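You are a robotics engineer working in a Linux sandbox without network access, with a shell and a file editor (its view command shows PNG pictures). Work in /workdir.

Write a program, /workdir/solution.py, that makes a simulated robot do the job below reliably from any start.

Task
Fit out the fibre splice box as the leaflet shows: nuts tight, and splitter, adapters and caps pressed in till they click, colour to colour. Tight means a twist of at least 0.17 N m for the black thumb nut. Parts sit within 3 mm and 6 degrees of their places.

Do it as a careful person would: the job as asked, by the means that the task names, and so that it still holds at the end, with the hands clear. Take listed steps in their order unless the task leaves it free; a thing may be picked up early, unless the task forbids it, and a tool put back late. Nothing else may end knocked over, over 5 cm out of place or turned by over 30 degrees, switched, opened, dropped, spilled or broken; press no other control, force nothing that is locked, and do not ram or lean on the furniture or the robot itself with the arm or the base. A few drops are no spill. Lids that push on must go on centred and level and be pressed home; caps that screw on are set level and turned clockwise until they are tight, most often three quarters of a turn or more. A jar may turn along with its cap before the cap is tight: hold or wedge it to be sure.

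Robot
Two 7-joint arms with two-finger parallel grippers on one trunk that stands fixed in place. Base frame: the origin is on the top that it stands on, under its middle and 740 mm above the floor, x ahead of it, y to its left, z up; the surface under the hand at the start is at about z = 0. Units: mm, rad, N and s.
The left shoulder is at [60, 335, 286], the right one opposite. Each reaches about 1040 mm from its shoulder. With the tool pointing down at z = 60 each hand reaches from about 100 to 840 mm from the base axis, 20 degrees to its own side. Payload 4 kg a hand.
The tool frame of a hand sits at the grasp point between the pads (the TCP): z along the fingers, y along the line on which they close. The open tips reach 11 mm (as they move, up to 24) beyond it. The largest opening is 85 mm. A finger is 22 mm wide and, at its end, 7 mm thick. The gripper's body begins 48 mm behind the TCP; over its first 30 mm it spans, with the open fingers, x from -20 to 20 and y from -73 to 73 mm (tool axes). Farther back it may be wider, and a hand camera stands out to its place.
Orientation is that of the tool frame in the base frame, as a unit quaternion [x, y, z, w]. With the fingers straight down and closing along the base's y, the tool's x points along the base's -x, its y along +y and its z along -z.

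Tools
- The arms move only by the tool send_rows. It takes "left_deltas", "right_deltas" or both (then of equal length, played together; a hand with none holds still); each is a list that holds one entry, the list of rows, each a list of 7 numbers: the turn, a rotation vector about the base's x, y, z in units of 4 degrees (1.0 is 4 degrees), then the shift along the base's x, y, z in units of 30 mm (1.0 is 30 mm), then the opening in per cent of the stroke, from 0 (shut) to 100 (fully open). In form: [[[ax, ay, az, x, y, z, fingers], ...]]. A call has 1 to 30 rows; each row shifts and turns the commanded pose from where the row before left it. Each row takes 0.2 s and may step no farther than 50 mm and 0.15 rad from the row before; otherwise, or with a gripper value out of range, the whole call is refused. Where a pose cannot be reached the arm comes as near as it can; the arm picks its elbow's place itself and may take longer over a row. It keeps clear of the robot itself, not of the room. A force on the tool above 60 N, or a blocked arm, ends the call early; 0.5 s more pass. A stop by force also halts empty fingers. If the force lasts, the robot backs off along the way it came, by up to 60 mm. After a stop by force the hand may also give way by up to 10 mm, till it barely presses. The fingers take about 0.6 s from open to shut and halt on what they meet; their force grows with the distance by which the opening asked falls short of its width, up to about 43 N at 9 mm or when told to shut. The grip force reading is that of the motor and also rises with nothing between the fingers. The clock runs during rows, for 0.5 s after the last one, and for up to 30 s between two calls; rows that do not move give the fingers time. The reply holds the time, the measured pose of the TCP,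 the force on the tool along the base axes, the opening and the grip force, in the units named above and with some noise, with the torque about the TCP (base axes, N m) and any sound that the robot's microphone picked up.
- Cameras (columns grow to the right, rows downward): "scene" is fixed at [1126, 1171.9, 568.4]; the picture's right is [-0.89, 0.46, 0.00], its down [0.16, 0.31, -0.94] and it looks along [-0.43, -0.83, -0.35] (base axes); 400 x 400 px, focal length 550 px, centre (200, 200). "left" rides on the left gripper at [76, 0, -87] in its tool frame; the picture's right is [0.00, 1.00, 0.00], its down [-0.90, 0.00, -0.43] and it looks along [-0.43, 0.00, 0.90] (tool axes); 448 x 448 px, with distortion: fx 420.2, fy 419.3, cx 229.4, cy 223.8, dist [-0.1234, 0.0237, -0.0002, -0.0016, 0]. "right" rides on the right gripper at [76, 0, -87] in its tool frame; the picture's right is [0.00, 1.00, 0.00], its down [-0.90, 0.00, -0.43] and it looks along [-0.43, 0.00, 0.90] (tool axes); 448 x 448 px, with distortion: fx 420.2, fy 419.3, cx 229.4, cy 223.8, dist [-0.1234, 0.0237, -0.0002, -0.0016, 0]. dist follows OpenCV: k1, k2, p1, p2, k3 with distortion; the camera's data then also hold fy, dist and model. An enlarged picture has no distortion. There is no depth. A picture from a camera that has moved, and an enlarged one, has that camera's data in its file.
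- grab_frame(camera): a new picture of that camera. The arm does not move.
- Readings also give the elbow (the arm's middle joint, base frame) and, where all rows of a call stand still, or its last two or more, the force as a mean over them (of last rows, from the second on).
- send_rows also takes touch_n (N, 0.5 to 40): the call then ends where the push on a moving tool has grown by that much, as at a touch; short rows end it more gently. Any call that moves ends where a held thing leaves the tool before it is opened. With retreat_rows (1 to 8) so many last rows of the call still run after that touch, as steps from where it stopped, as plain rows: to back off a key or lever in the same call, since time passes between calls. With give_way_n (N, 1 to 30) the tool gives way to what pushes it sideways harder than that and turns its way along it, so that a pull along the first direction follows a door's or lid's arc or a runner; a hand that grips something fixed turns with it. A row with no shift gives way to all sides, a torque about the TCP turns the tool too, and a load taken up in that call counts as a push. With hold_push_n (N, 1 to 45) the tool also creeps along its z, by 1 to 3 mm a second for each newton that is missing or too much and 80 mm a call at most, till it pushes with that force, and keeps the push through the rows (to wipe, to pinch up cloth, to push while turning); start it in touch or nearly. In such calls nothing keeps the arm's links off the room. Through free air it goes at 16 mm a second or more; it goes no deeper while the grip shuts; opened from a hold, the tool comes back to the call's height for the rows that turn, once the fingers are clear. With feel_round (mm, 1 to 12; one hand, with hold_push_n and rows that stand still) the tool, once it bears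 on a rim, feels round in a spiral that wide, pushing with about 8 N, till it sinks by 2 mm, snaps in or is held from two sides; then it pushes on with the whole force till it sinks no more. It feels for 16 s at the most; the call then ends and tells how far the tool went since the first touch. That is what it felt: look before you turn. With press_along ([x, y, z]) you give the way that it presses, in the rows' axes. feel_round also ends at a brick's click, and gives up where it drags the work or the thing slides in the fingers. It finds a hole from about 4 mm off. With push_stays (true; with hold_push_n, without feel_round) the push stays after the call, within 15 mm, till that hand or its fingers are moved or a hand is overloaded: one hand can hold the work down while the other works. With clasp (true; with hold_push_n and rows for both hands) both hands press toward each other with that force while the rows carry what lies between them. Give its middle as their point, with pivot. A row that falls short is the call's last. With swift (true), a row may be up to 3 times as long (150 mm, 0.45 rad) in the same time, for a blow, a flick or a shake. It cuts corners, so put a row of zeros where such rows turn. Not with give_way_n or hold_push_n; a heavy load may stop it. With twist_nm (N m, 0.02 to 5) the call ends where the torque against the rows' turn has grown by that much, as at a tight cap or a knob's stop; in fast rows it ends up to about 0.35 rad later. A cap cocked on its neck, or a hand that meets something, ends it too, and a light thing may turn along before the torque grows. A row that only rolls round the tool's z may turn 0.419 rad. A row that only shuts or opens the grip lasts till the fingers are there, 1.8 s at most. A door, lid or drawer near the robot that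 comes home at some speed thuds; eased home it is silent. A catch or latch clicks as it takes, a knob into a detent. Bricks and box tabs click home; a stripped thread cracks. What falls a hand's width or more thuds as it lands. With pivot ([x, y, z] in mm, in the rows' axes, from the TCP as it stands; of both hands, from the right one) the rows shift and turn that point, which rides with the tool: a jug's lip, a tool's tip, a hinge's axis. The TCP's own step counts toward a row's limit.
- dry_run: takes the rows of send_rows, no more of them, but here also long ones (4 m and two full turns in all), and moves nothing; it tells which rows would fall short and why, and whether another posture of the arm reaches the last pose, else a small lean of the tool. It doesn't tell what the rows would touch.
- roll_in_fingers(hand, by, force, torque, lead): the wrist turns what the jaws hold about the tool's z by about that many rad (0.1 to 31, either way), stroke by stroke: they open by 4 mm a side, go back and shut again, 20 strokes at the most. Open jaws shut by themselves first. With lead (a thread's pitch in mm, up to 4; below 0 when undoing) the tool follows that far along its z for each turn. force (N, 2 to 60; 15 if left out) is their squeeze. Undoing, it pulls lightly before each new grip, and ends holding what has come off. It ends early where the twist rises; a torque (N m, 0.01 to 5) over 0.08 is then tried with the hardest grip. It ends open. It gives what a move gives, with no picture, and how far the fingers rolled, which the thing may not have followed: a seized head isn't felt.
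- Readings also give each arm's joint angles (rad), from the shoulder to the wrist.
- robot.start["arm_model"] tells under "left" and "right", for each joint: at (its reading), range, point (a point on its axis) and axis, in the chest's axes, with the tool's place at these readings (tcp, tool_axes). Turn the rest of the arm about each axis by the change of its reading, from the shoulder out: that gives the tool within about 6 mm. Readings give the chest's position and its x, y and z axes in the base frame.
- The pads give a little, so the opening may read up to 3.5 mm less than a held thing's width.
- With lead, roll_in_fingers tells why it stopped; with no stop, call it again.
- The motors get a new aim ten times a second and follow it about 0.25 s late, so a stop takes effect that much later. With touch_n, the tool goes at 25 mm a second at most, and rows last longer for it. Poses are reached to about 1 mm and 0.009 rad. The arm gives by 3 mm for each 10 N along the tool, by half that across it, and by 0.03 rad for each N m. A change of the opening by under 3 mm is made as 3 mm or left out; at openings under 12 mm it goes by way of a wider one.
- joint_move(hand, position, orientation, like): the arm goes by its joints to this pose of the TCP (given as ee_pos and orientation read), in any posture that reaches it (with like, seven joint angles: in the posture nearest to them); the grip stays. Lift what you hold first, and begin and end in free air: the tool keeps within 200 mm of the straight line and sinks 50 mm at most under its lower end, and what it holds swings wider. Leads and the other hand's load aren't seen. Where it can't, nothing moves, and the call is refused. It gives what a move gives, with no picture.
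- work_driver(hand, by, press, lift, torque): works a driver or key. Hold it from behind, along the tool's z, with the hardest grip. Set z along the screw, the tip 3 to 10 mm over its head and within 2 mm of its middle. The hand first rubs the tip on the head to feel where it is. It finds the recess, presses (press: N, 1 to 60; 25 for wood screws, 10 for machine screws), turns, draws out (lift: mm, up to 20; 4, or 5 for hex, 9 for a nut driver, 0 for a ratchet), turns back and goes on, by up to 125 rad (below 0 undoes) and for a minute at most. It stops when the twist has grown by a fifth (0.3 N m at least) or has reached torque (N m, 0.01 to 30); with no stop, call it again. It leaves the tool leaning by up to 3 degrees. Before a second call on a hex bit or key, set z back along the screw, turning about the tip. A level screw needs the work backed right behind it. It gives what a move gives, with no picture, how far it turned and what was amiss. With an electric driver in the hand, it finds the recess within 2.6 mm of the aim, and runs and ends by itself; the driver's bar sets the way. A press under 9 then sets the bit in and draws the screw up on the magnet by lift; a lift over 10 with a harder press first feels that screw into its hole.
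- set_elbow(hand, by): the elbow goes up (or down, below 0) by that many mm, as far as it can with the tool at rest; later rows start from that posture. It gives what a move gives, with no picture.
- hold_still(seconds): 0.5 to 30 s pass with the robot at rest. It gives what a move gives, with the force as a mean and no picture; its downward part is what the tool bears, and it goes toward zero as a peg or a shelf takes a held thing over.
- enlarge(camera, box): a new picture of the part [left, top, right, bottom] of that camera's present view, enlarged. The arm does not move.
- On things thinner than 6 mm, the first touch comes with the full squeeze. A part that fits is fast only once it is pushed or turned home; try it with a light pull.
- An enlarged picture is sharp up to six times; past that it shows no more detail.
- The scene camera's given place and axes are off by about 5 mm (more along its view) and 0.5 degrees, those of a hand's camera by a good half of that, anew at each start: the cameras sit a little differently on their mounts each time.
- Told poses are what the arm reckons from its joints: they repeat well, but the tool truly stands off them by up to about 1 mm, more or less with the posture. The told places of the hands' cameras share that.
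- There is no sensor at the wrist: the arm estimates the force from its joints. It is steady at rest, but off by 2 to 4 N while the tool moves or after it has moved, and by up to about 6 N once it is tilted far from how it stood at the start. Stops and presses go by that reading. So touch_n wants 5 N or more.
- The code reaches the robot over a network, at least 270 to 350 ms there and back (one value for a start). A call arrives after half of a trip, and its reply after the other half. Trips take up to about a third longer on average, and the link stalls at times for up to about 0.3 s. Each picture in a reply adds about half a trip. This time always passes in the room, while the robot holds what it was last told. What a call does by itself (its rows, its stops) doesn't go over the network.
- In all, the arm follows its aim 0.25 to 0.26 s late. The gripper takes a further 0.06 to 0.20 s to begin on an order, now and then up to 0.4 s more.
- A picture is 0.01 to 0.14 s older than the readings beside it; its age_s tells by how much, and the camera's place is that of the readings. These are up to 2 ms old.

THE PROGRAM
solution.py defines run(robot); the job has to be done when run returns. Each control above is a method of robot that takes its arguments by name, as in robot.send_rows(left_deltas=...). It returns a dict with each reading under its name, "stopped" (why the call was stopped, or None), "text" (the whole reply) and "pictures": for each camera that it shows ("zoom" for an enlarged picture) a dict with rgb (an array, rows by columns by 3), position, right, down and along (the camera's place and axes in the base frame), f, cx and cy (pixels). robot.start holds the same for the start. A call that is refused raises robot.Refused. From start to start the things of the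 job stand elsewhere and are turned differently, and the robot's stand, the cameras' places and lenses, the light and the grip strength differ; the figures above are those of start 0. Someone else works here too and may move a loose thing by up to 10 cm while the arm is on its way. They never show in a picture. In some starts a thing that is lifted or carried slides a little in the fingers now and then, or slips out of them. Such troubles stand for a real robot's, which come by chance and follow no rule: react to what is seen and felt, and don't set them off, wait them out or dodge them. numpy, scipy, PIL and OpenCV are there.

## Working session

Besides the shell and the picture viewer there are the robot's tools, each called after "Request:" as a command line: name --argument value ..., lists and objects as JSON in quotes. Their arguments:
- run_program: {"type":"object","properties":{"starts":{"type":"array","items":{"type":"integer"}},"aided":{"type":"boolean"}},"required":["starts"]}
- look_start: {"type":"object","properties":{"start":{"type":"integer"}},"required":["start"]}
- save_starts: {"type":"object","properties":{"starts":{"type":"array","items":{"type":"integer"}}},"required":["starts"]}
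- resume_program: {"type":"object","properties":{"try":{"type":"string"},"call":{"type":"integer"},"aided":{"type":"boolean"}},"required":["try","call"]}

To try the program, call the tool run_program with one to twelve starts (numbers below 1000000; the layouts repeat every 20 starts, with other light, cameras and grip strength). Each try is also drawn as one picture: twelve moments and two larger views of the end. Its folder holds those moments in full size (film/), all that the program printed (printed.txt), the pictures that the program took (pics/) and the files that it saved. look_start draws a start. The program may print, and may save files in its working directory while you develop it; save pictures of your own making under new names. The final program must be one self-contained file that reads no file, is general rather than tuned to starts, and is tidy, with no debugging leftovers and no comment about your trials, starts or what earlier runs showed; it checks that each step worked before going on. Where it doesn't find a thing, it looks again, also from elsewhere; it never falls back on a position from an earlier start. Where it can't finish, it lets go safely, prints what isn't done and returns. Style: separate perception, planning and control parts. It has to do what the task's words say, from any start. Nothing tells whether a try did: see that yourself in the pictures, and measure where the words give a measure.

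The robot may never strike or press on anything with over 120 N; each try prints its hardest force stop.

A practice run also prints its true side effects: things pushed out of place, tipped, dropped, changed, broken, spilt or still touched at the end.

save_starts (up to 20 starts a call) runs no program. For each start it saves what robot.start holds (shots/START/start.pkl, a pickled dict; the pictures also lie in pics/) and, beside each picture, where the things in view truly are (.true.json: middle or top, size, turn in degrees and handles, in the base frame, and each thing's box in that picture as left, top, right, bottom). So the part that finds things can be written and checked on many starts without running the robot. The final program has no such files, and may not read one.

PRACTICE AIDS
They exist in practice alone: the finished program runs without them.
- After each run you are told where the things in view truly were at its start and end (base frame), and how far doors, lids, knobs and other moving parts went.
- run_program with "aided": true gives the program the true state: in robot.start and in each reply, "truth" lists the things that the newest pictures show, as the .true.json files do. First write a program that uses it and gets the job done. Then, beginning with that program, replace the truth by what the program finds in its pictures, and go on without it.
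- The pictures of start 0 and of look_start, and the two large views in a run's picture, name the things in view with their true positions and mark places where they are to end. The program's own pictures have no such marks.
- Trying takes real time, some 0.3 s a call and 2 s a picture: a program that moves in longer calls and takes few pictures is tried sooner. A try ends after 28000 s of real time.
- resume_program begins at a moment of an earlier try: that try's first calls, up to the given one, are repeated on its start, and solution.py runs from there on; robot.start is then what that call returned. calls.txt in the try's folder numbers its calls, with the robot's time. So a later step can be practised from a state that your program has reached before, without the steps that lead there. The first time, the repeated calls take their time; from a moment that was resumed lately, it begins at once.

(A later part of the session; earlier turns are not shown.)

```bash
cd /workdir && cat src/30_planning.py
```

```text
# ======================================================================================
# Planning
# ======================================================================================

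@dataclass(eq=False)
class Step:
    """One part of the leaflet: where it goes in the box, and how it is fixed there."""
    shape: Shape
    seat: np.ndarray    # the part's pose in the box's frame
    entry: float        # how far above its seat the part first meets the box
    fixing: str = "lay"     # "lay", "press" or "screw"
    tight: float = 0    # how far above its seat it stops until it is pressed or screwed

    @property
    def inside(self):
        """The height above its seat below which the part has surely found its way in."""
        return self.tight + np.clip(0.6 * (self.entry - self.tight), 2, 3.5)


def leaflet():
    steps = [Step(CASSETTES[colour], shift(*STACK, z), STUD_TOP + 6 - z) for colour, z in (("blue", 26), ("orange", 38), ("green", 50))]
    steps += [Step(COVER, shift(*STACK, 58), 13)]
    steps += [Step(NUT, shift(*stud, 67), 9, "screw", 6.5) for stud in STUDS]
    steps += [Step(DRUM, shift(*PEG, FLOOR + 13), 18), Step(SPLITTER, shift(*CRADLE, FLOOR + 10), 5, "press", 1)]
    steps += [Step(GROMMET, shift(*notch, FLOOR + 13), 14) for notch in NOTCHES]
    steps += [Step(ADAPTERS[colour], shift(*port, PANEL_TOP + 6), 12, "press", 5) for colour, port in PORTS.items()]
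    return steps + [Step(CAPS[colour], shift(*port, PANEL_TOP + 20.5), 10.5, "press", 1.5) for colour, port in PORTS.items()]


# ---- What an arm can reach ----

class Reach:
    """An arm's kinematics with the elbow up, which is enough to tell the poses that it can take."""

    def __init__(self, start, hand):
        model = start["arm_model"][hand]
        chest = frame(np.array(start["chest axes"]).T, start["chest position"])
        chain = apply(chest, [*np.array(model["point"])[[1, 3, 5]], model["tcp"]])
        self.shoulder = chain[0]
        self.upper, self.fore, self.hand = np.linalg.norm(np.diff(chain, axis=0), axis=1)
        self.side = np.sign(self.shoulder[1])

    def joints(self, pose):
        """The angles of the shoulder's lift, the elbow, and the wrist's roll, bend and spin, or None."""
        x, y, z = apply(pose, (0, 0, -self.hand)) - self.shoulder
        cosine = (x * x + y * y + z * z - self.upper ** 2 - self.fore ** 2) / (2 * self.upper * self.fore)
        if abs(cosine) >= 1:
            return None
        elbow = math.acos(cosine)
        lift = math.atan2(math.hypot(x, y), z) - math.atan2(self.fore * math.sin(elbow), self.upper + self.fore * cosine)
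        forearm = twist([0, 0, 0, 0, 0, math.atan2(y, x)]) @ twist([0, 0, 0, 0, lift + elbow, 0])
        wrist = forearm[:3, :3].T @ pose[:3, :3]
        return (lift, elbow, math.atan2(wrist[1, 2], wrist[0, 2]), math.acos(np.clip(wrist[2, 2], -1, 1)),
                math.atan2(-wrist[2, 1], wrist[2, 0]))

    def elbow_height(self, pose):
        """How high the elbow can be; for a stretched arm, the height of the shoulder."""
        joints = self.joints(pose)
        return self.shoulder[2] + (self.upper * math.cos(joints[0]) if joints else 0)

    def strain(self, pose, spin_limit=2.65):
        """Zero for a pose that is easy to take, more near the joints' ends, and infinite beyond them."""
        joints = self.joints(pose)
        if joints is None:
            return math.inf
        lift, elbow, roll, bend, spin = joints
        spare = np.array([lift - 0.1, elbow - 0.3, 2.47 - elbow, 2.6 - abs(roll), bend - 0.2, 1.98 - bend, spin_limit - abs(spin)])
        return math.inf if spare.min() < 0 else float(np.maximum(0, 1 - spare / (0.2, 0.3, 0.15, 0.5, 0.3, 0.2, 0.6)).sum())

    def crossing(self, pose):
        """A cost for reaching over to the other arm's side, above all close by the trunk."""
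        x, y = pose[0, 3], -self.side * pose[1, 3]
        return y / 600 + 6 * (y > 0.6 * x)

    def swing_and_yaw(self, pose, spin):
        """Splits a tool's turn into a lean and a yaw, and counts the yaw's full turns as the wrist's spin does."""
        axis = np.cross((0, 0, -1), pose[:3, 2])
        swing = unit(axis) * math.radians(angle_between((0, 0, -1), pose[:3, 2]))
        yaw = heading(twist([0, 0, 0, *-swing])[:3, :3] @ -pose[:3, 0])
        expected = heading(apply(pose, (0, 0, -self.hand)) - self.shoulder) + 180 - math.degrees(spin)
        return np.r_[swing, yaw + 360 * round((expected - yaw) / 360)]


# ---- Keeping clear of things ----

def gripper(pose, gap):
    return Thing(gripper_shape(round(gap)), pose)


def backed(pose, length):
    """The tool pose drawn back along its fingers."""
    return pose @ shift(0, 0, -length)


# ---- Routes ----

ROW_SHIFT, ROW_TURN = 45, 8
CARRYING_SHIFT = 14     # a part is carried gently


def line(start, goal, row_shift=ROW_SHIFT):
    """The poses of a straight move, one for each row."""
    change = untwist(inverse(start) @ goal)
    count = max(1, math.ceil(distance(start, goal) / row_shift), math.ceil(math.degrees(np.linalg.norm(change[3:])) / ROW_TURN))
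    return [start @ twist(change * k / count) for k in range(1, count + 1)]


def descent(goal, step, start):
    """The poses that lower a part from the height `start` to below its seat, slowly where it may meet something."""
    heights = [start]
    while heights[-1] > -9:
        near = abs(heights[-1] - step.entry) < 3.5 or heights[-1] < step.tight + 5
        heights.append(heights[-1] - (1.5 if near else 4))
    return [raised(goal, height) for height in heights[1:]]


def routes(reach, start, spin, goal, carried, room, pace):
    """Ways from one pose in free air to another, the lowest first. `carried` are the things in the tool's frame."""
    def clearance(pose):
        return min(min(room.clearance(thing), lowest(thing)) for thing in (item.at(pose @ item.pose) for item in carried))

    if reach.strain(goal, 2.9) == math.inf or clearance(goal) < 0:
        return
    first, last = reach.swing_and_yaw(start, spin), reach.swing_and_yaw(goal, reach.joints(goal)[-1])
    needed = min(15, clearance(start) - 1, clearance(goal) - 1)
    turning = np.linalg.norm(np.degrees(last[:3] - first[:3])) + abs(last[3] - first[3])
    open_place = reach.shoulder[:2] + (420, -60 * reach.side)
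    for height, detour in itertools.product((0, 130, 190, 260, 340), (False, True)):
        high = [at_height(pose, max(height, pose[2, 3])) for pose in (start, goal)]
        corners = [high[0][:3, 3], *[np.r_[open_place, max(high[0][2, 3], high[1][2, 3])]] * detour, high[1][:3, 3]]
        lengths = np.r_[0, np.cumsum(np.linalg.norm(np.diff(corners, axis=0), axis=1) + 1e-6)]
        shares = np.linspace(0, 1, max(math.ceil(lengths[-1] / pace), math.ceil(turning / ROW_TURN), 1) + 1)[1:]
        across = []
        for share in shares:
            place = [np.interp(share * lengths[-1], lengths, column) for column in np.transpose(corners)]
            *swing, yaw = first + share * (last - first)
            across.append(twist([*place, *swing]) @ fingers_down(0, 0, 0, yaw))
        rise = line(start, high[0], pace) + [high[0]] if distance(start, high[0]) > 1 else []
        fall = [high[1]] + line(high[1], goal, pace) if distance(goal, high[1]) > 1 else []
        poses = rise + across + fall
        if all(reach.strain(pose, 4) < math.inf for pose in poses[2:]) and all(clearance(pose) >= needed for pose in poses):
            yield poses


def viewpoints(reach, place):
    """Tool poses from which the camera shows what is around a place on the table, the best first."""
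    poses = [shift(*place[:2], 0) @ turn("z", yaw) @ fingers_down(-back, 0, height, 0)
             for yaw, back, height in itertools.product(range(0, 360, 20), (30, 110, 190), (240, 310))]
    costs = [reach.strain(pose) + max(0, reach.crossing(pose)) + distance(pose, shift(*place)) / 60 for pose in poses]
    return [poses[k] for k in np.argsort(costs) if costs[k] < math.inf]


# ---- Grips ----

@dataclass(eq=False)
class Grip:
    tool: np.ndarray    # the tool's pose in the part's frame
    width: float
    cost: float = 0.0
    may_lean: bool = True
    makeshift: bool = False     # whether it will only do for carrying the part to a better place

    def lets_in(self, shape):
        """Whether the fingers point the way that the part goes into the box. A nut has to be on their very axis."""
        if self.makeshift:
            return False
        if shape is NUT:
            return self.tool[2, 2] < -0.999 and math.hypot(*self.tool[:2, 3]) < 1.8
        return self.tool[2, 2] < -0.97

    def turned(self, pose):
        return replace(self, tool=pose @ self.tool)

    def variants(self):
        """The grip leant about its closing line, with the finger tips no deeper than before, or set off along the pads."""
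        tip = finger_reach(self.width)
        for degrees in (0, 10, -10, 20, -20, 30, -30, 40, -40) if self.may_lean else (0,):
            lean = shift(0, 0, tip - 11 * abs(math.sin(math.radians(degrees)))) @ turn("y", degrees) @ shift(0, 0, -tip)
            yield replace(self, tool=self.tool @ lean, cost=self.cost + abs(degrees) / 8)
        for aside in (4, -4):
            yield replace(self, tool=self.tool @ shift(aside, 0, 0), cost=self.cost + 4)


X, Y, Z = np.eye(3)


def pinch(width, closing, approach, depth, middle=(0, 0, 0), cost=0.0, may_lean=True):
    """The two grips whose finger tips reach `depth` past `middle`, with the camera on either side."""
    origin = middle + approach * (depth - finger_reach(width))
    return [Grip(frame(np.c_[np.cross(y, approach), y, approach], origin), width, cost, may_lean) for y in (closing, -closing)]


def side_pinches(width, depth, pad_end):
    """Grips on a round part that lies on its side: one that leaves its top to the other hand, and a plain one."""
    return pinch(width, X, -Y, depth, Z * (pad_end - 11), may_lean=False) + pinch(width, X, -Y, depth, cost=0.5)


def cassette_grips():
    return [grip for offset in (0, -15, 15, -30, 30) for approach in (-Z, Z)
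            for grip in pinch(56, Y, approach, 4, X * offset, abs(offset) / 15)]


GRIPS = {
    "cassette": cassette_grips(),
    "cover": pinch(12, Y, -Z, -3.5) + pinch(50, X, -Z, -3.5, cost=2) + pinch(56, Y, Z, 8),
    "nut": pinch(24, Y, -Z, 4.5) + pinch(24, Y, -Z, -0.5, cost=2) + side_pinches(24, 8, -1.5),
    "drum": pinch(44, Y, -Z, 11) + pinch(44, Y, -Z, -2, cost=3) + side_pinches(44, 12, -1),
    "splitter": pinch(60, X, -Z, 1.5) + pinch(14, Y, -Z, 1.5, cost=1) + pinch(14, Y, Z, 7)
                + pinch(20, Z, Y, 4.5) + pinch(20, Z, -Y, 4.5) + pinch(60, X, Y, 4.5, cost=2) + pinch(60, X, -Y, 4.5, cost=2),
    "grommet": pinch(15, X, -Z, 7) + pinch(24, Y, -Z, -4.5, cost=1.5) + pinch(15, X, -Z, -3, cost=1.5)
               + pinch(24, Y, X, 5, Z * -11, may_lean=False) + pinch(15, X, -Y, 8, Z * -11, may_lean=False),
    "adapter": pinch(14, Y, -Z, -6.8, may_lean=False) + pinch(24.5, Y, -Z, 4, cost=2) + pinch(16, Y, Z, -6.8) + side_pinches(24.5, 8, 4.5)
               + pinch(35, Z, -Y, 4, cost=4),
    "cap": pinch(21, Y, -Z, 5.5) + pinch(21, Y, -Z, -0.5, cost=2) + pinch(21, Y, Z, -1.5) + side_pinches(21, 7, -1.5),
}


def spins(shape, step=15):
    """The turns about its z that leave a part looking the same."""
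    return [turn("z", degrees) for degrees in range(0, 360, step if shape.round else 180)]


def grips_along(shape, direction, least_cosine):
    """The shape's grips whose fingers point about this way in its frame."""
    grips = []
    for grip in GRIPS[shape.kind]:
        if shape.round and abs(grip.tool[2, 2]) > 0.9:
            grips += [grip.turned(turn("z", degrees)) for degrees in range(0, 180, 15)]
        elif shape.round:
            grips.append(grip.turned(turn("z", heading(direction) - heading(grip.tool[:3, 2]))))
        else:
            grips.append(grip)
    return [grip for grip in grips if grip.tool[:3, 2] @ direction > least_cosine]


def makeshift_grips(shape, down):
    """Grips on any two opposite sides of a part, even with a corner of the pads, for when it lies awkwardly."""
    part, grips = Room([Thing(shape, np.eye(4))]), []
    for closing in [Z] + [turn("z", degrees)[:3, 0] for degrees in range(0, 180, 15 if shape.round else 90)]:
        steepest = unit(down - closing * (closing @ down))
        pieces = {round(np.ptp(piece.corners @ closing)): piece.corners for piece in [*shape.solids, shape]}
        for (width, corners), lean in itertools.product(pieces.items(), (0, 15, -15, 30, -30, 45, -45)):
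            axes = frame(np.c_[np.cross(closing, steepest), closing, steepest]) @ turn("y", lean)
            slant, corners = angle_between(axes[:3, 2], down), apply(inverse(axes), corners)
            if not 10 < width < 70 or slant > 50:
                continue
            side = corners[corners[:, 1] > corners[:, 1].max() - 0.3]
            middle = np.array([side[:, 0].mean(), corners[:, 1].max() - width / 2, side[:, 2].mean()])
            half = np.ptp(side[:, 0]) / 2
            for aside in np.linspace(-1, 1, 5 + 2 * int(half / 12)) * (half + 8 - min(half, 4)):
                places = middle + np.linspace(0, 1, 15)[:, None, None] * (side - middle)
                top = places[np.abs(places[..., 0] - middle[0] - aside) < 9][:, 2].min()
                for depth in (7, 3.5):
                    tool = axes @ shift(middle[0] + aside, middle[1], top + depth - finger_reach(width))
                    if part.clearance(gripper(tool, width + 2), 1) > 0:
                        cost = slant / 12 + 3 * abs(aside) / (half + 8) + (depth < 5)
                        grips += [Grip(tool @ turn("z", degrees), width, cost, makeshift=True) for degrees in (0, 180)]
    return grips


def roomy_opening(room, tool, width, plays=(14, 10, 7, 4.5)):
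    """The opening at which the fingers best go round a part, and a cost for how tight that is."""
    best = (width + plays[-1], math.inf)
    if lowest(gripper(tool, width)) > 1.2 and room.clearance(gripper(tool, width), 1) > 0.3:
        for play in plays:
            clearance = min(room.clearance(gripper(pose, width + play), 8) for pose in (tool, backed(tool, 25)))
            cost = 3 / min(clearance, play / 2 - 1) - 0.5 if clearance > 0.3 else math.inf
            if cost < best[1]:
                best = (width + play, cost)
            if clearance >= play / 2 - 1:
                break
    return best


LOOK_BACK = 85      # how far the hand stands back from a grip to look at the part
LIFT = 55           # how far a part is first lifted
LOOK_HEIGHT = 125   # the TCP's height for a look at the box


def placings(reach, room, seat, shape, grip):
    """The tool poses that put the held part on its seat, with their costs, the best first."""
    found = []
    for spin in spins(shape) if grip.lets_in(shape) else ():
        tool = seat @ spin @ grip.tool
        strain = reach.strain(tool) + reach.strain(at_height(tool, LOOK_HEIGHT))
        if strain < math.inf:
            found.append((strain + 0.1 * abs(reach.joints(tool)[-1]), tool))
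    found.sort(key=lambda option: option[0])
    return ((cost, tool) for cost, tool in found if roomy_opening(room, tool, grip.width, (8,))[1] < 4)


def handover_grips(shape, grip):
    """The grips that the other hand can take on a held part, the best first."""
    giver = Room([gripper(grip.tool, grip.width)])
    found = []
    for other in () if grip.makeshift else GRIPS[shape.kind]:
        for option in [other.turned(spin) for spin in spins(shape, 90)[:2]] if shape.round else [other]:
            if option.tool[2, 2] < min(grip.tool[2, 2], 0) - 0.7:
                clearance = min(giver.clearance(gripper(backed(option.tool, back), option.width + 10), 2) for back in (0, 20, 50))
                crossed = abs(option.tool[:3, 1] @ grip.tool[:3, 1]) < 0.5
                if clearance > 0.8:
                    found.append((option.cost + crossed + option.tool[:3, 0] @ -grip.tool[:3, 2] * 0.5, option))
    return [option for _, option in sorted(found, key=lambda pair: pair[0])]


def handover_poses(giver, taker, room, places, grip, other):
    """Poses of the part in which one arm can hand it to the other."""
    across, down = unit(grip.tool[:3, 2] - other.tool[:3, 2]), grip.tool[:3, 2] + other.tool[:3, 2]
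    opposed = np.linalg.norm(down) < 0.3
    down = -grip.tool[:3, 0] if opposed else unit(down)
    axes = frame(np.c_[np.cross(-giver.side * across, -down), -giver.side * across, -down])
    turns = [(0, pitch) for pitch in (90, -90, 45, -45)] if opposed else [(0, 0), (20, 0), (-20, 0), (0, -20)]
    for place, (yaw, pitch) in itertools.product(places, turns):
        pose = shift(*place) @ shift(0, 0, 70 * opposed) @ turn("z", yaw) @ turn("y", pitch) @ inverse(axes)
        tools = [(reach, backed(pose @ hold.tool, back)) for reach, hold in ((giver, grip), (taker, other)) for back in (0, LOOK_BACK)]
        if all(reach.strain(tool) < 0.8 for reach, tool in tools) and \
                all(min(room.clearance(gripper(tool, 70)), lowest(gripper(tool, 70))) >= 15 for _, tool in tools):
            yield pose


@dataclass(eq=False)
class Pick:
    hand: str
    grip: Grip
    tool: np.ndarray
    opening: float

    def resembles(self, other, degrees):
        turned = np.linalg.norm(untwist(inverse(self.tool) @ other.tool)[3:])
        return self.hand == other.hand and distance(self.tool, other.tool) < 20 and turned < math.radians(degrees)


def picks(thing, seat, reaches, room, poses):
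    """The ways to pick a part up, the best first. `poses` tells where the hands are."""
    down = thing.pose[:3, :3].T @ -Z
    proper = [grip for plain in grips_along(thing.shape, down, 0.8) for grip in plain.variants()]
    yield from ranked_picks(proper, thing, seat, reaches, room, poses)
    yield from ranked_picks(makeshift_grips(thing.shape, down), thing, seat, reaches, room, poses)


def ranked_picks(grips, thing, seat, reaches, room, poses):
    """Puts the grips in order. What takes long to work out is added to a grip's cost only once it is in the lead."""
    queue = []
    for grip in grips:
        tool = thing.pose @ grip.tool
        rise = max(0, max(lowest(thing), 0) + 2 - lowest(gripper(tool, grip.width)))
        tool = raised(tool, rise)
        for hand, reach in reaches.items():
            cost = grip.cost + reach.strain(tool) + reach.strain(backed(tool, LOOK_BACK)) + rise * grip.makeshift
            cost += angle_between(poses[hand][:3, 0], tool[:3, 0]) / 360 + reach.crossing(tool)
            if cost < math.inf:
                queue.append((cost, len(queue), False, Pick(hand, replace(grip, tool=inverse(thing.pose) @ tool), tool, 0)))
    heapq.heapify(queue)
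    while queue:
        cost, number, rated, pick = heapq.heappop(queue)
        if rated:
            yield pick
            continue
        pick.opening, tightness = roomy_opening(room, pick.tool, pick.grip.width)
        if tightness < math.inf:
            if not pick.grip.makeshift and not any(placings(reaches[pick.hand], room, seat, thing.shape, pick.grip)):
                cost += 2 if handover_grips(thing.shape, pick.grip) else 5
            heapq.heappush(queue, (cost + tightness, number, True, pick))


def way_out(room, carried):
    """The sideways step after which the carried things can be lifted without catching under anything."""
    def snag(step):
        way = [shift(*step / 2), *(shift(*step[:2], height) for height in range(3, LIFT, 6))]
        return sum(max(0, -1 - room.clearance(thing.at(move @ thing.pose), 0)) for move in way for thing in carried)

    steps = [np.zeros(3)]
    if snag(steps[0]):
        steps += [length * turn("z", yaw)[:3, 0] for length in (6, 13, 22) for yaw in range(0, 360, 30)]
    return min(steps, key=lambda step: snag(step) + 0.1 * np.linalg.norm(step))


def touches(point, reaches, room):
    """The hands and poses that put the tips of the shut fingers on a point."""
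    for (lean, aside), yaw in itertools.product(((0, 0), (0, 8), (0, -8), (15, 6), (-15, -6)), range(0, 360, 15)):
        tool = fingers_down(*point, yaw) @ turn("y", lean) @ shift(aside, 0, -finger_reach(0))
        if all(room.clearance(gripper(backed(tool, back), 0), 2) > 1.2 for back in (0, 20)):
            yield from ((hand, tool) for hand, reach in reaches.items()
                        if reach.strain(tool) + reach.strain(backed(tool, LOOK_BACK)) + reach.crossing(tool) < 1)


def drags(thing, reaches, room):
    """Ways to slide a part out of a tight place with a touch on its top: the hand, its pose and the step to make."""
    corners = apply(thing.pose, thing.shape.corners)
    top = corners[corners[:, 2] > corners[:, 2].max() - 1].mean(axis=0)
    walls, starts = cKDTree(room.points[room.points[:, 2] > top[2] - 7, :2]), list(touches(top, reaches, room))

    def passes(item, step, margin):
        return all(room.clearance(item.at(shift(*step * share) @ item.pose), 2) > margin for share in (1, 0.75, 0.5, 0.25))

    def merit(step):
        return min(walls.query(thing.pose[:2, 3] + step[:2])[0], thing.shape.radius + 20) - 0.1 * np.linalg.norm(step)

    steps = [length * turn("z", yaw)[:3, 0] for length in (12, 22, 32, 45) for yaw in range(0, 360, 15)]
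    for step in sorted(steps, key=merit, reverse=True):
        if passes(thing, step, min(room.clearance(thing), 0) - 1.5):
            yield from itertools.islice(((hand, tool, step) for hand, tool in starts if passes(gripper(tool, 0), step, 1)), 2)


def free_places(table, room, reach):
    """Points on bare table in easy reach, the roomiest first."""
    points = np.array([(x, y * reach.side, 0) for x in range(250, 680, 20) for y in range(-200, 460, 20)], float)
    outer = cv2.distanceTransform(table.top, cv2.DIST_L2, 3) * table.STEP
    gaps = cKDTree(room.points[:, :2]).query(points[:, :2])[0]
    rooms = np.minimum(gaps, outer[table.cells(points)] - 15)
    merit = np.minimum(rooms, 70) - 0.08 * np.linalg.norm(points[:, :2] - (480, 150 * reach.side), axis=1)
    places = []
    for k in np.argsort(-merit):
        if rooms[k] > 25 and all(np.linalg.norm(points[k] - place) > 35 for place in places):
            places.append(points[k])
    return places


def meeting_places(table, room, reach):
    """Points for a handover: low over bare table, and else higher up over anything."""
    low = [place + (0, 0, 110) for place in free_places(table, room, reach)[:40]]
    return low + [(x, y, 200) for y in (0, 120, -120, 240, -240) for x in (480, 580, 400)]


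def settings_down(reach, room, places, shape, grip):
    """Poses in which the held part can be set down on the table, upright where the grip allows it."""
    rests = [(rest, spin) for rest in shape.rests for spin in spins(shape, 5)]
    rest, spin = min(rests, key=lambda pair: (pair[0] @ pair[1] @ grip.tool)[2, 2] - 0.1 * (pair[0] is UPRIGHT))
    lying = resting(shape, rest @ spin)
    for margin, place in itertools.product((18, 6), places):
        poses = [shift(*place) @ turn("z", yaw) @ lying for yaw in range(0, 360, 15)]
        for pose in sorted(poses, key=lambda pose: reach.strain(pose @ grip.tool)):
            tool = pose @ grip.tool
            if reach.strain(tool) + reach.strain(raised(tool, LOOK_BACK)) < 1.5 and room.clearance(Thing(shape, pose)) >= margin \
                    and room.clearance(gripper(tool, grip.width + 14)) > 6:
                yield pose
```

```bash
cd /workdir && sed -n 1,330p src/20_perception.py
```

```text
# ======================================================================================
# Perception
# ======================================================================================

LABELS = ("table", "white", "grey", "black", "blue", "green", "red", "yellow", "orange", "hidden")
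TABLE, WHITE, GREY, BLACK, HIDDEN = (LABELS.index(name) for name in ("table", "white", "grey", "black", "hidden"))

# Hues as the logarithms of red over green and blue over green, counted from those of the table.
HUES = {"table": (0, 0), "grey": (-0.02, 0.15), "blue": (-0.45, 0.8), "green": (-0.85, -0.35), "red": (0.95, 0.1),
        "yellow": (0, -0.85), "orange": (0.42, -0.38)}

# How well each label of a pixel agrees with the colour of a solid.
AGREEMENT = {"white": {"white": 1, "grey": 0.6}, "black": {"black": 1, "grey": 0.5}, "grey": {"grey": 1, "black": 1, "table": 0.3},
             "metal": {"white": 1, "grey": 1, "black": 0.5, "table": 0.3}, "winding": {"yellow": 1, "orange": 1, "black": 0.8},
             "floor": {"grey": 1, "black": 1}, "splices": {"white": 1, "grey": 1, "black": 1, "table": 1},
             "orange": {"orange": 1, "red": 0.7}, "blue": {"blue": 1}, "green": {"green": 1}, "red": {"red": 1}, "yellow": {"yellow": 1}}


def label_weights(colour):
    return np.array([AGREEMENT[colour].get(label, 0) for label in LABELS])


@dataclass(eq=False)
class Camera:
    """What is learnt about a hand's camera while working: its mount, and how the table looks to it."""
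    correction: np.ndarray = field(default_factory=lambda: np.eye(4))
    table_hue: tuple = (0, 0)


class View:
    """An undistorted picture, with the camera's pose and the gripper that shows in it."""

    def __init__(self, picture, camera, gripper):
        axes = np.array([picture["right"], picture["down"], picture["along"]]).T
        self.told = frame(Rotation.from_matrix(axes).as_matrix(), picture["position"])
        self.focal, self.centre = picture["f"], np.array([picture["cx"], picture["cy"]]) - 0.5
        self.rgb = picture["rgb"].astype(np.float32)
        self.size = np.array(self.rgb.shape[1::-1])
        self.camera, self.gripper = camera, gripper

    @property
    def pose(self):
        return self.told @ self.camera.correction

    def project(self, points):
        local = apply(inverse(self.pose), points)
        return local[..., :2] / np.maximum(local[..., 2:], 1) * self.focal + self.centre

    def cast(self, pixels, height):
        """The points at this height that show at the pixels."""
        pose = self.pose
        rays = (pixels - self.centre) / self.focal @ pose[:3, :2].T + pose[:3, 2]
        return pose[:3, 3] + rays * (height - pose[2, 3]) / np.minimum(rays[..., 2:], -0.05)

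    def scale(self, point):
        """Pixels for each mm at a point."""
        return self.focal / max(apply(inverse(self.pose), point)[2], 1)

    def within(self, pixels, margin=0):
        return np.all((pixels >= margin) & (pixels <= self.size - 1 - margin), axis=-1)

    def paint(self, canvas, corners, value, origin=(0, 0), zoom=1):
        """Fills the outline of a convex piece on a canvas that starts at the pixel `origin`."""
        pixels = np.clip((self.project(corners) - origin) * zoom, -2e4, 2e4)
        cv2.fillConvexPoly(canvas, cv2.convexHull((pixels * 16).round().astype(np.int32)), value, shift=4)

    def cover(self, things):
        """The pixels that these things take up."""
        canvas, pose = np.zeros(self.rgb.shape[:2], np.uint8), self.pose
        for thing in things:
            for solid in thing.shape.solids:
                corners = apply(thing.pose, solid.corners)
                if ((corners - pose[:3, 3]) @ pose[:3, 2]).min() > 20:
                    self.paint(canvas, corners, 1)
        return canvas

    def sample(self, image, points, outside=0):
        pixels = self.project(points)
        column, row = np.moveaxis(np.clip(pixels.round(), 0, self.size - 1).astype(int), -1, 0)
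        return np.where(self.within(pixels), image[row, column], outside)

    @cached_property
    def tones(self):
        """Brightness and hue of each pixel."""
        red, green, blue = np.moveaxis(np.log(cv2.GaussianBlur(self.rgb, (0, 0), 0.8) + 12), -1, 0)
        return (red + green + blue) / 3, np.dstack([red - green, blue - green])

    @property
    def labels(self):
        return self._labels(tuple(self.camera.table_hue))

    @lru_cache(maxsize=32)
    def _labels(self, table_hue):
        brightness, hue = self.tones
        gaps = [np.linalg.norm(hue - np.add(table_hue, offset).astype(np.float32), axis=2) for offset in HUES.values()]
        labels = np.array([LABELS.index(name) for name in HUES], np.uint8)[np.argmin(gaps, axis=0)]
        bare = brightness[gaps[0] < 0.05]
        brightness = brightness - (np.median(bare) if bare.size > 2000 else np.percentile(brightness, 90))
        plain = (labels == GREY) | (labels == TABLE)
        labels[(labels == GREY) & (brightness > -0.05)] = WHITE
        labels[plain & (brightness < -0.65)] = BLACK
        labels[self.cover([self.gripper]) > 0] = HIDDEN
        return labels


# ---- Fitting a shape to the edges in pictures ----

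def outline(view, thing, others=()):
    """The points, tangents and contrasts of the thing's edges that the view shows."""
    parts = [(apply(thing.pose, mark.points), mark.tangents @ thing.pose[:3, :3].T, np.full(len(mark.points), mark.contrast))
             for mark in thing.shape.marks]
    for solid in thing.shape.solids if thing.shape.traced else ():
        corners = apply(thing.pose, solid.corners)
        pixels = view.project(corners)
        ring = cv2.convexHull(pixels.astype(np.float32), returnPoints=False)[:, 0]
        lengths = np.linalg.norm(pixels[np.roll(ring, -1)] - pixels[ring], axis=1)
        reached = np.r_[0, np.cumsum(lengths)]
        stops = np.linspace(0, reached[-1], int(np.clip(reached[-1] / 5, 12, 120)), endpoint=False)
        side = np.searchsorted(reached, stops, side="right") - 1
        starts, steps = corners[ring[side]], corners[np.roll(ring, -1)[side]] - corners[ring[side]]
        parts.append((starts + steps * ((stops - reached[side]) / lengths[side])[:, None], unit(steps), np.zeros(len(stops))))
    points, tangents, contrasts = (np.concatenate(column) for column in zip(*parts))
    shown, eye = view.within(view.project(points), 4), view.pose[:3, 3]
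    for cover in (thing, view.gripper, *others):
        local = inverse(cover.pose)
        for solid in cover.shape.solids:
            if solid.depth(apply(local, [eye]))[0] > 0:
                shown[shown] = np.isinf(solid.entries(apply(local, eye), apply(local, points[shown])))
    return points[shown], tangents[shown], contrasts[shown]


def match_edges(view, thing, others, reach):
    """Looks across the thing's outline for edges, up to `reach` mm away.

    Gives the outline's points, the pixels that each gains for each mm that it moves, and the
    distance in pixels to its edge, which is NaN where there is none."""
    points, tangents, contrasts = outline(view, thing, others)
    if len(points) < 3:
        return np.zeros((0, 3)), np.zeros((0, 3)), np.zeros(0)
    pixels = view.project(points)
    along = unit(view.project(points + 0.1 * tangents) - pixels)
    across = along[:, ::-1] * (1, -1)
    gains = np.stack([((view.project(points + 0.1 * axis) - pixels) * across).sum(axis=1) / 0.1 for axis in np.eye(3)], axis=1)
    reach = max(2, round(reach * view.scale(points.mean(axis=0))))
    steps = np.arange(-reach - 1.5, reach + 1.6, 0.5)
    profile = 0
    for aside in (-1.5, 0, 1.5):
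        grid = ((pixels + aside * along)[:, None] + steps[:, None] * across[:, None]).astype(np.float32)
        profile += cv2.remap(view.rgb, grid, None, cv2.INTER_CUBIC, borderMode=cv2.BORDER_REPLICATE) / 3
    change, steps = profile[:, 4:] - profile[:, :-4], steps[2:-2]
    strength = np.linalg.norm(change, axis=2) * (change.sum(axis=2) * contrasts[:, None] >= 0)
    peaks = (strength[:, 1:-1] >= strength[:, 2:]) & (strength[:, 1:-1] > strength[:, :-2])
    merit = np.sqrt(strength[:, 1:-1]) * peaks * np.exp(-0.5 * (steps[1:-1] / reach) ** 2)
    best, rows = merit.argmax(axis=1) + 1, np.arange(len(points))
    before, peak, after = (strength[rows, best + k] for k in (-1, 0, 1))
    offsets = steps[best] + np.clip(0.25 * (before - after) / np.minimum(before - 2 * peak + after, -1e-6), -0.5, 0.5)
    return points, gains, np.where((peak > 12) & peaks.any(axis=1), offsets, np.nan)


def slack(shifts, turns):
    """How far a pose may be off along and about three axes, from mm and degrees."""
    return np.r_[shifts, np.radians(turns)]


ON_TABLE = slack((10, 10, 0.3), (0.15, 0.15, 20))
LOOSE = slack((10, 10, 10), (20, 20, 20))


def fit(views, thing, allowed, axes=np.eye(3), others=(), reaches=(3, 2, 1.2, 0.7, 0.4)):
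    """Moves the thing on to the edges in the views, as `allowed` along and about the given axes.

    Gives the moved thing and the share of its outline that has an edge under it."""
    pivot, state = frame(axes, thing.pose[:3, 3]), np.zeros(6)
    local, support = inverse(pivot) @ thing.pose, 0.0
    for reach in reaches:
        matches = [match_edges(view, thing, others, reach) for view in views]
        points, gains, offsets = (np.concatenate(column) for column in zip(*matches))
        found = ~np.isnan(offsets)
        if found.sum() < 8:
            return thing, 0.0
        gains, offsets = gains[found] @ axes, offsets[found]
        levers = np.c_[gains, np.cross((points[found] - thing.pose[:3, 3]) @ axes, gains)]
        scale = np.median(np.linalg.norm(gains, axis=1))
        spread, trust = max(0.4, 0.35 * reach * scale), min(1, 40 / len(offsets))
        step = np.zeros(6)
        for _ in range(6):
            weights = trust / (spread ** 2 + (offsets - levers @ step) ** 2) ** 2 * spread ** 2
            step = np.linalg.solve((levers.T * weights) @ levers + np.diag(allowed ** -2),
                                   (levers.T * weights) @ offsets - state / allowed ** 2)
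        state += step
        thing = thing.at(pivot @ twist(state) @ local)
        support = np.sum(np.abs(offsets - levers @ step) < max(0.8, 0.25 * scale)) / len(found)
    return thing, float(support)


def sweep(view, thing, extents, step, axes=np.eye(3), others=(), keep=1):
    """Tries the thing over a grid of moves along and about the axes, and gives those with most edges under them."""
    points, tangents, contrasts = outline(view, thing, others)
    if len(points) < 8:
        return [thing]
    pivot = frame(axes, thing.pose[:3, 3])
    steps = np.r_[[step] * 3, [step / thing.shape.radius] * 3]
    moves = np.array(list(itertools.product(*[np.arange(-round(a / b), round(a / b) + 1) * b for a, b in zip(extents, steps)])))
    poses = np.array([pivot @ twist(move) @ inverse(pivot) for move in moves])
    some = np.s_[::max(1, len(points) // 200)]
    pixels, ahead = (view.project(np.einsum("kij,nj->kni", poses[:, :3, :3], p[some]) + poses[:, None, :3, 3])
                     for p in (points, points + 0.1 * tangents))
    blur = max(1.0, 0.3 * step * view.scale(points.mean(axis=0)))
    image, across = cv2.GaussianBlur(view.rgb, (0, 0), blur), 1.5 * blur * unit(ahead - pixels)[..., ::-1] * (1, -1)
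    outer, inner = (cv2.remap(image, (pixels + side * across).astype(np.float32), None, cv2.INTER_LINEAR,
                              borderMode=cv2.BORDER_REPLICATE) for side in (1, -1))
    strength = np.linalg.norm(outer - inner, axis=2) * ((outer - inner).sum(axis=2) * contrasts[some] >= 0)
    merit, found = np.sqrt(strength).mean(axis=1), []
    for _ in range(keep):
        best = merit.argmax()
        found.append(thing.at(poses[best] @ thing.pose))
        merit[np.abs((moves - moves[best]) / steps).max(axis=1) < 1.5] = 0
    return found


# ---- Finding the box, and learning the cameras from it ----

def blobs(mask, least):
    """The middle, area and number of each patch in a mask, and the picture of these numbers."""
    count, numbers, stats, middles = cv2.connectedComponentsWithStats(mask.astype(np.uint8))
    return [(middles[k], stats[k, cv2.CC_STAT_AREA], k) for k in range(1, count) if stats[k, cv2.CC_STAT_AREA] >= least], numbers


def find_box(views, contents=()):
    """Finds the box by the coloured rings of its panel, or gives None. `contents` are in the box's frame."""
    best, best_support = None, 0.45
    for view in views:
        rings = []
        for colour, port in PORTS.items():
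            for middle, area, _ in blobs(view.labels == LABELS.index(colour), 60)[0]:
                point = view.cast(middle, PANEL_TOP)
                if 350 < area / view.scale(point) ** 2 < 1600:
                    rings.append((np.array(port), point[:2]))
        tried = []
        for (port_a, ring_a), (port_b, ring_b) in itertools.combinations(rings, 2):
            apart = np.linalg.norm(port_b - port_a)
            if apart == 0 or abs(np.linalg.norm(ring_b - ring_a) - apart) > 3 + 0.06 * apart:
                continue
            yaw = heading(ring_b - ring_a) - heading(port_b - port_a)
            pose = shift(*(ring_a + ring_b) / 2, 0) @ turn("z", yaw) @ shift(*-(port_a + port_b) / 2, 0)
            if any(distance(pose, other) < 4 for other in tried):
                continue
            tried.append(pose)
            others = [item.at(pose @ item.pose) for item in contents]
            box = sweep(view, Thing(BOX, pose), slack((8, 8, 0), (0, 0, 4)), 2, others=others)[0]
            box, support = fit([view], box, slack((10, 10, 5), (0.4, 0.4, 5)), others=others)
            if support > best_support:
                best, best_support = box, support
    return best and best.at(levelled(best.pose))


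def levelled(pose):
    return shift(*pose[:2, 3], 0) @ turn("z", heading(pose[:3, 0]))


def table_hue(views):
    """The commonest hue in front of the robot, which is that of the table."""
    points = np.array([(x, y, 0) for x in range(300, 700, 10) for y in range(-400, 400, 10)])
    hues = np.concatenate([np.stack([view.sample(view.tones[1][..., k], points, np.nan) for k in (0, 1)], axis=1) for view in views])
    hues = hues[~np.isnan(hues[:, 0])]
    commonest = hues[cKDTree(hues).query_ball_point(hues, 0.04, return_length=True).argmax()]
    return tuple(np.median(hues[np.linalg.norm(hues - commonest, axis=1) < 0.1], axis=0))


def learn_mount(camera, views, box):
    """Sets the camera's mount from several views of the box; gives the box, or None."""
    seen = [fit([view], sweep(view, box, slack((18, 18, 8), (0, 0, 0)), 2)[0], slack((10, 10, 10), (1, 1, 2))) for view in views]
    seen = [(view, inverse(thing.pose) @ view.pose) for view, (thing, support) in zip(views, seen) if support > 0.5]
    if len(seen) < 2:
        return None
    wrist = shift(0, 40, 100)

    def box_pose(values):
        return box.pose @ twist([values[6], values[7], 0, 0, 0, values[8]])

    def errors(values):
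        gaps = [untwist(inverse(view.told @ twist(values[:6]) @ wrist) @ box_pose(values) @ in_box @ wrist) for view, in_box in seen]
        return np.r_[np.ravel(gaps / slack([0.5] * 3, [0.12] * 3)), values[:6] / slack([4] * 3, [0.3] * 3)]

    values = least_squares(errors, np.zeros(9), x_scale="jac").x
    camera.correction = twist(values[:6])
    return box.at(box_pose(values))


# ---- Finding the fixtures on a map of the table ----

class TableMap:
    """The labels of many views, laid out on the table's plane."""
    STEP = 3
    XS, YS = np.arange(-51, 950, STEP), np.arange(-700, 700, STEP)

    def __init__(self, views):
        points = np.stack([*np.meshgrid(self.XS, self.YS), np.zeros((len(self.YS), len(self.XS)))], axis=-1)
        labels = np.array([view.sample(view.labels, points, HIDDEN) for view in views])
        seen = np.maximum((labels != HIDDEN).sum(axis=0), 1)
        self.bare = (labels == TABLE).sum(axis=0) / seen >= 0.3
        patches, numbers = blobs(cv2.morphologyEx(self.bare.astype(np.uint8), cv2.MORPH_OPEN, np.ones((3, 3))), 1)
        largest = numbers == max(patches, key=lambda patch: patch[1])[2]
        self.top = cv2.morphologyEx(largest.astype(np.uint8), cv2.MORPH_CLOSE, np.ones((31, 31)))
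        self.plain = np.isin(labels, (WHITE, GREY)).sum(axis=0) / seen * ~self.bare

    def cells(self, points):
        column = np.clip((points[..., 0] - self.XS[0]) / self.STEP, 0, len(self.XS) - 1).round().astype(int)
        row = np.clip((points[..., 1] - self.YS[0]) / self.STEP, 0, len(self.YS) - 1).round().astype(int)
        return row, column

    def bears(self, thing):
        """Whether the thing is over the table, with enough bare table around it to be lying there."""
        under, beside = (self.cells(circle(radius, *thing.pose[:3, 3]).points) for radius in (7, thing.shape.radius + 6))
        return thing.pose[0, 3] > self.XS[0] and self.top[under].any() and self.bare[beside].mean() > 0.2

    def without(self, thing, image):
        image = image.astype(np.float32)
        row, column = self.cells(apply(thing.pose, thing.shape.corners))
        cv2.fillConvexPoly(image, cv2.convexHull(np.c_[column, row].astype(np.int32)), 0)
        return image

    def search(self, patches, yaws):
        """The pose at which the patches (image, xs, ys) are best filled, and the least filled one's share."""
        best = (-1, None)
        half = int(max(math.hypot(max(np.abs(xs)), max(np.abs(ys))) for _, xs, ys in patches) / self.STEP) + 1
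        grid = np.stack([*np.meshgrid(*[np.arange(-half, half + 1) * self.STEP] * 2), np.zeros((2 * half + 1,) * 2)], axis=-1)
        for yaw in yaws:
            x, y, _ = np.moveaxis(apply(turn("z", -yaw), grid), -1, 0)
```

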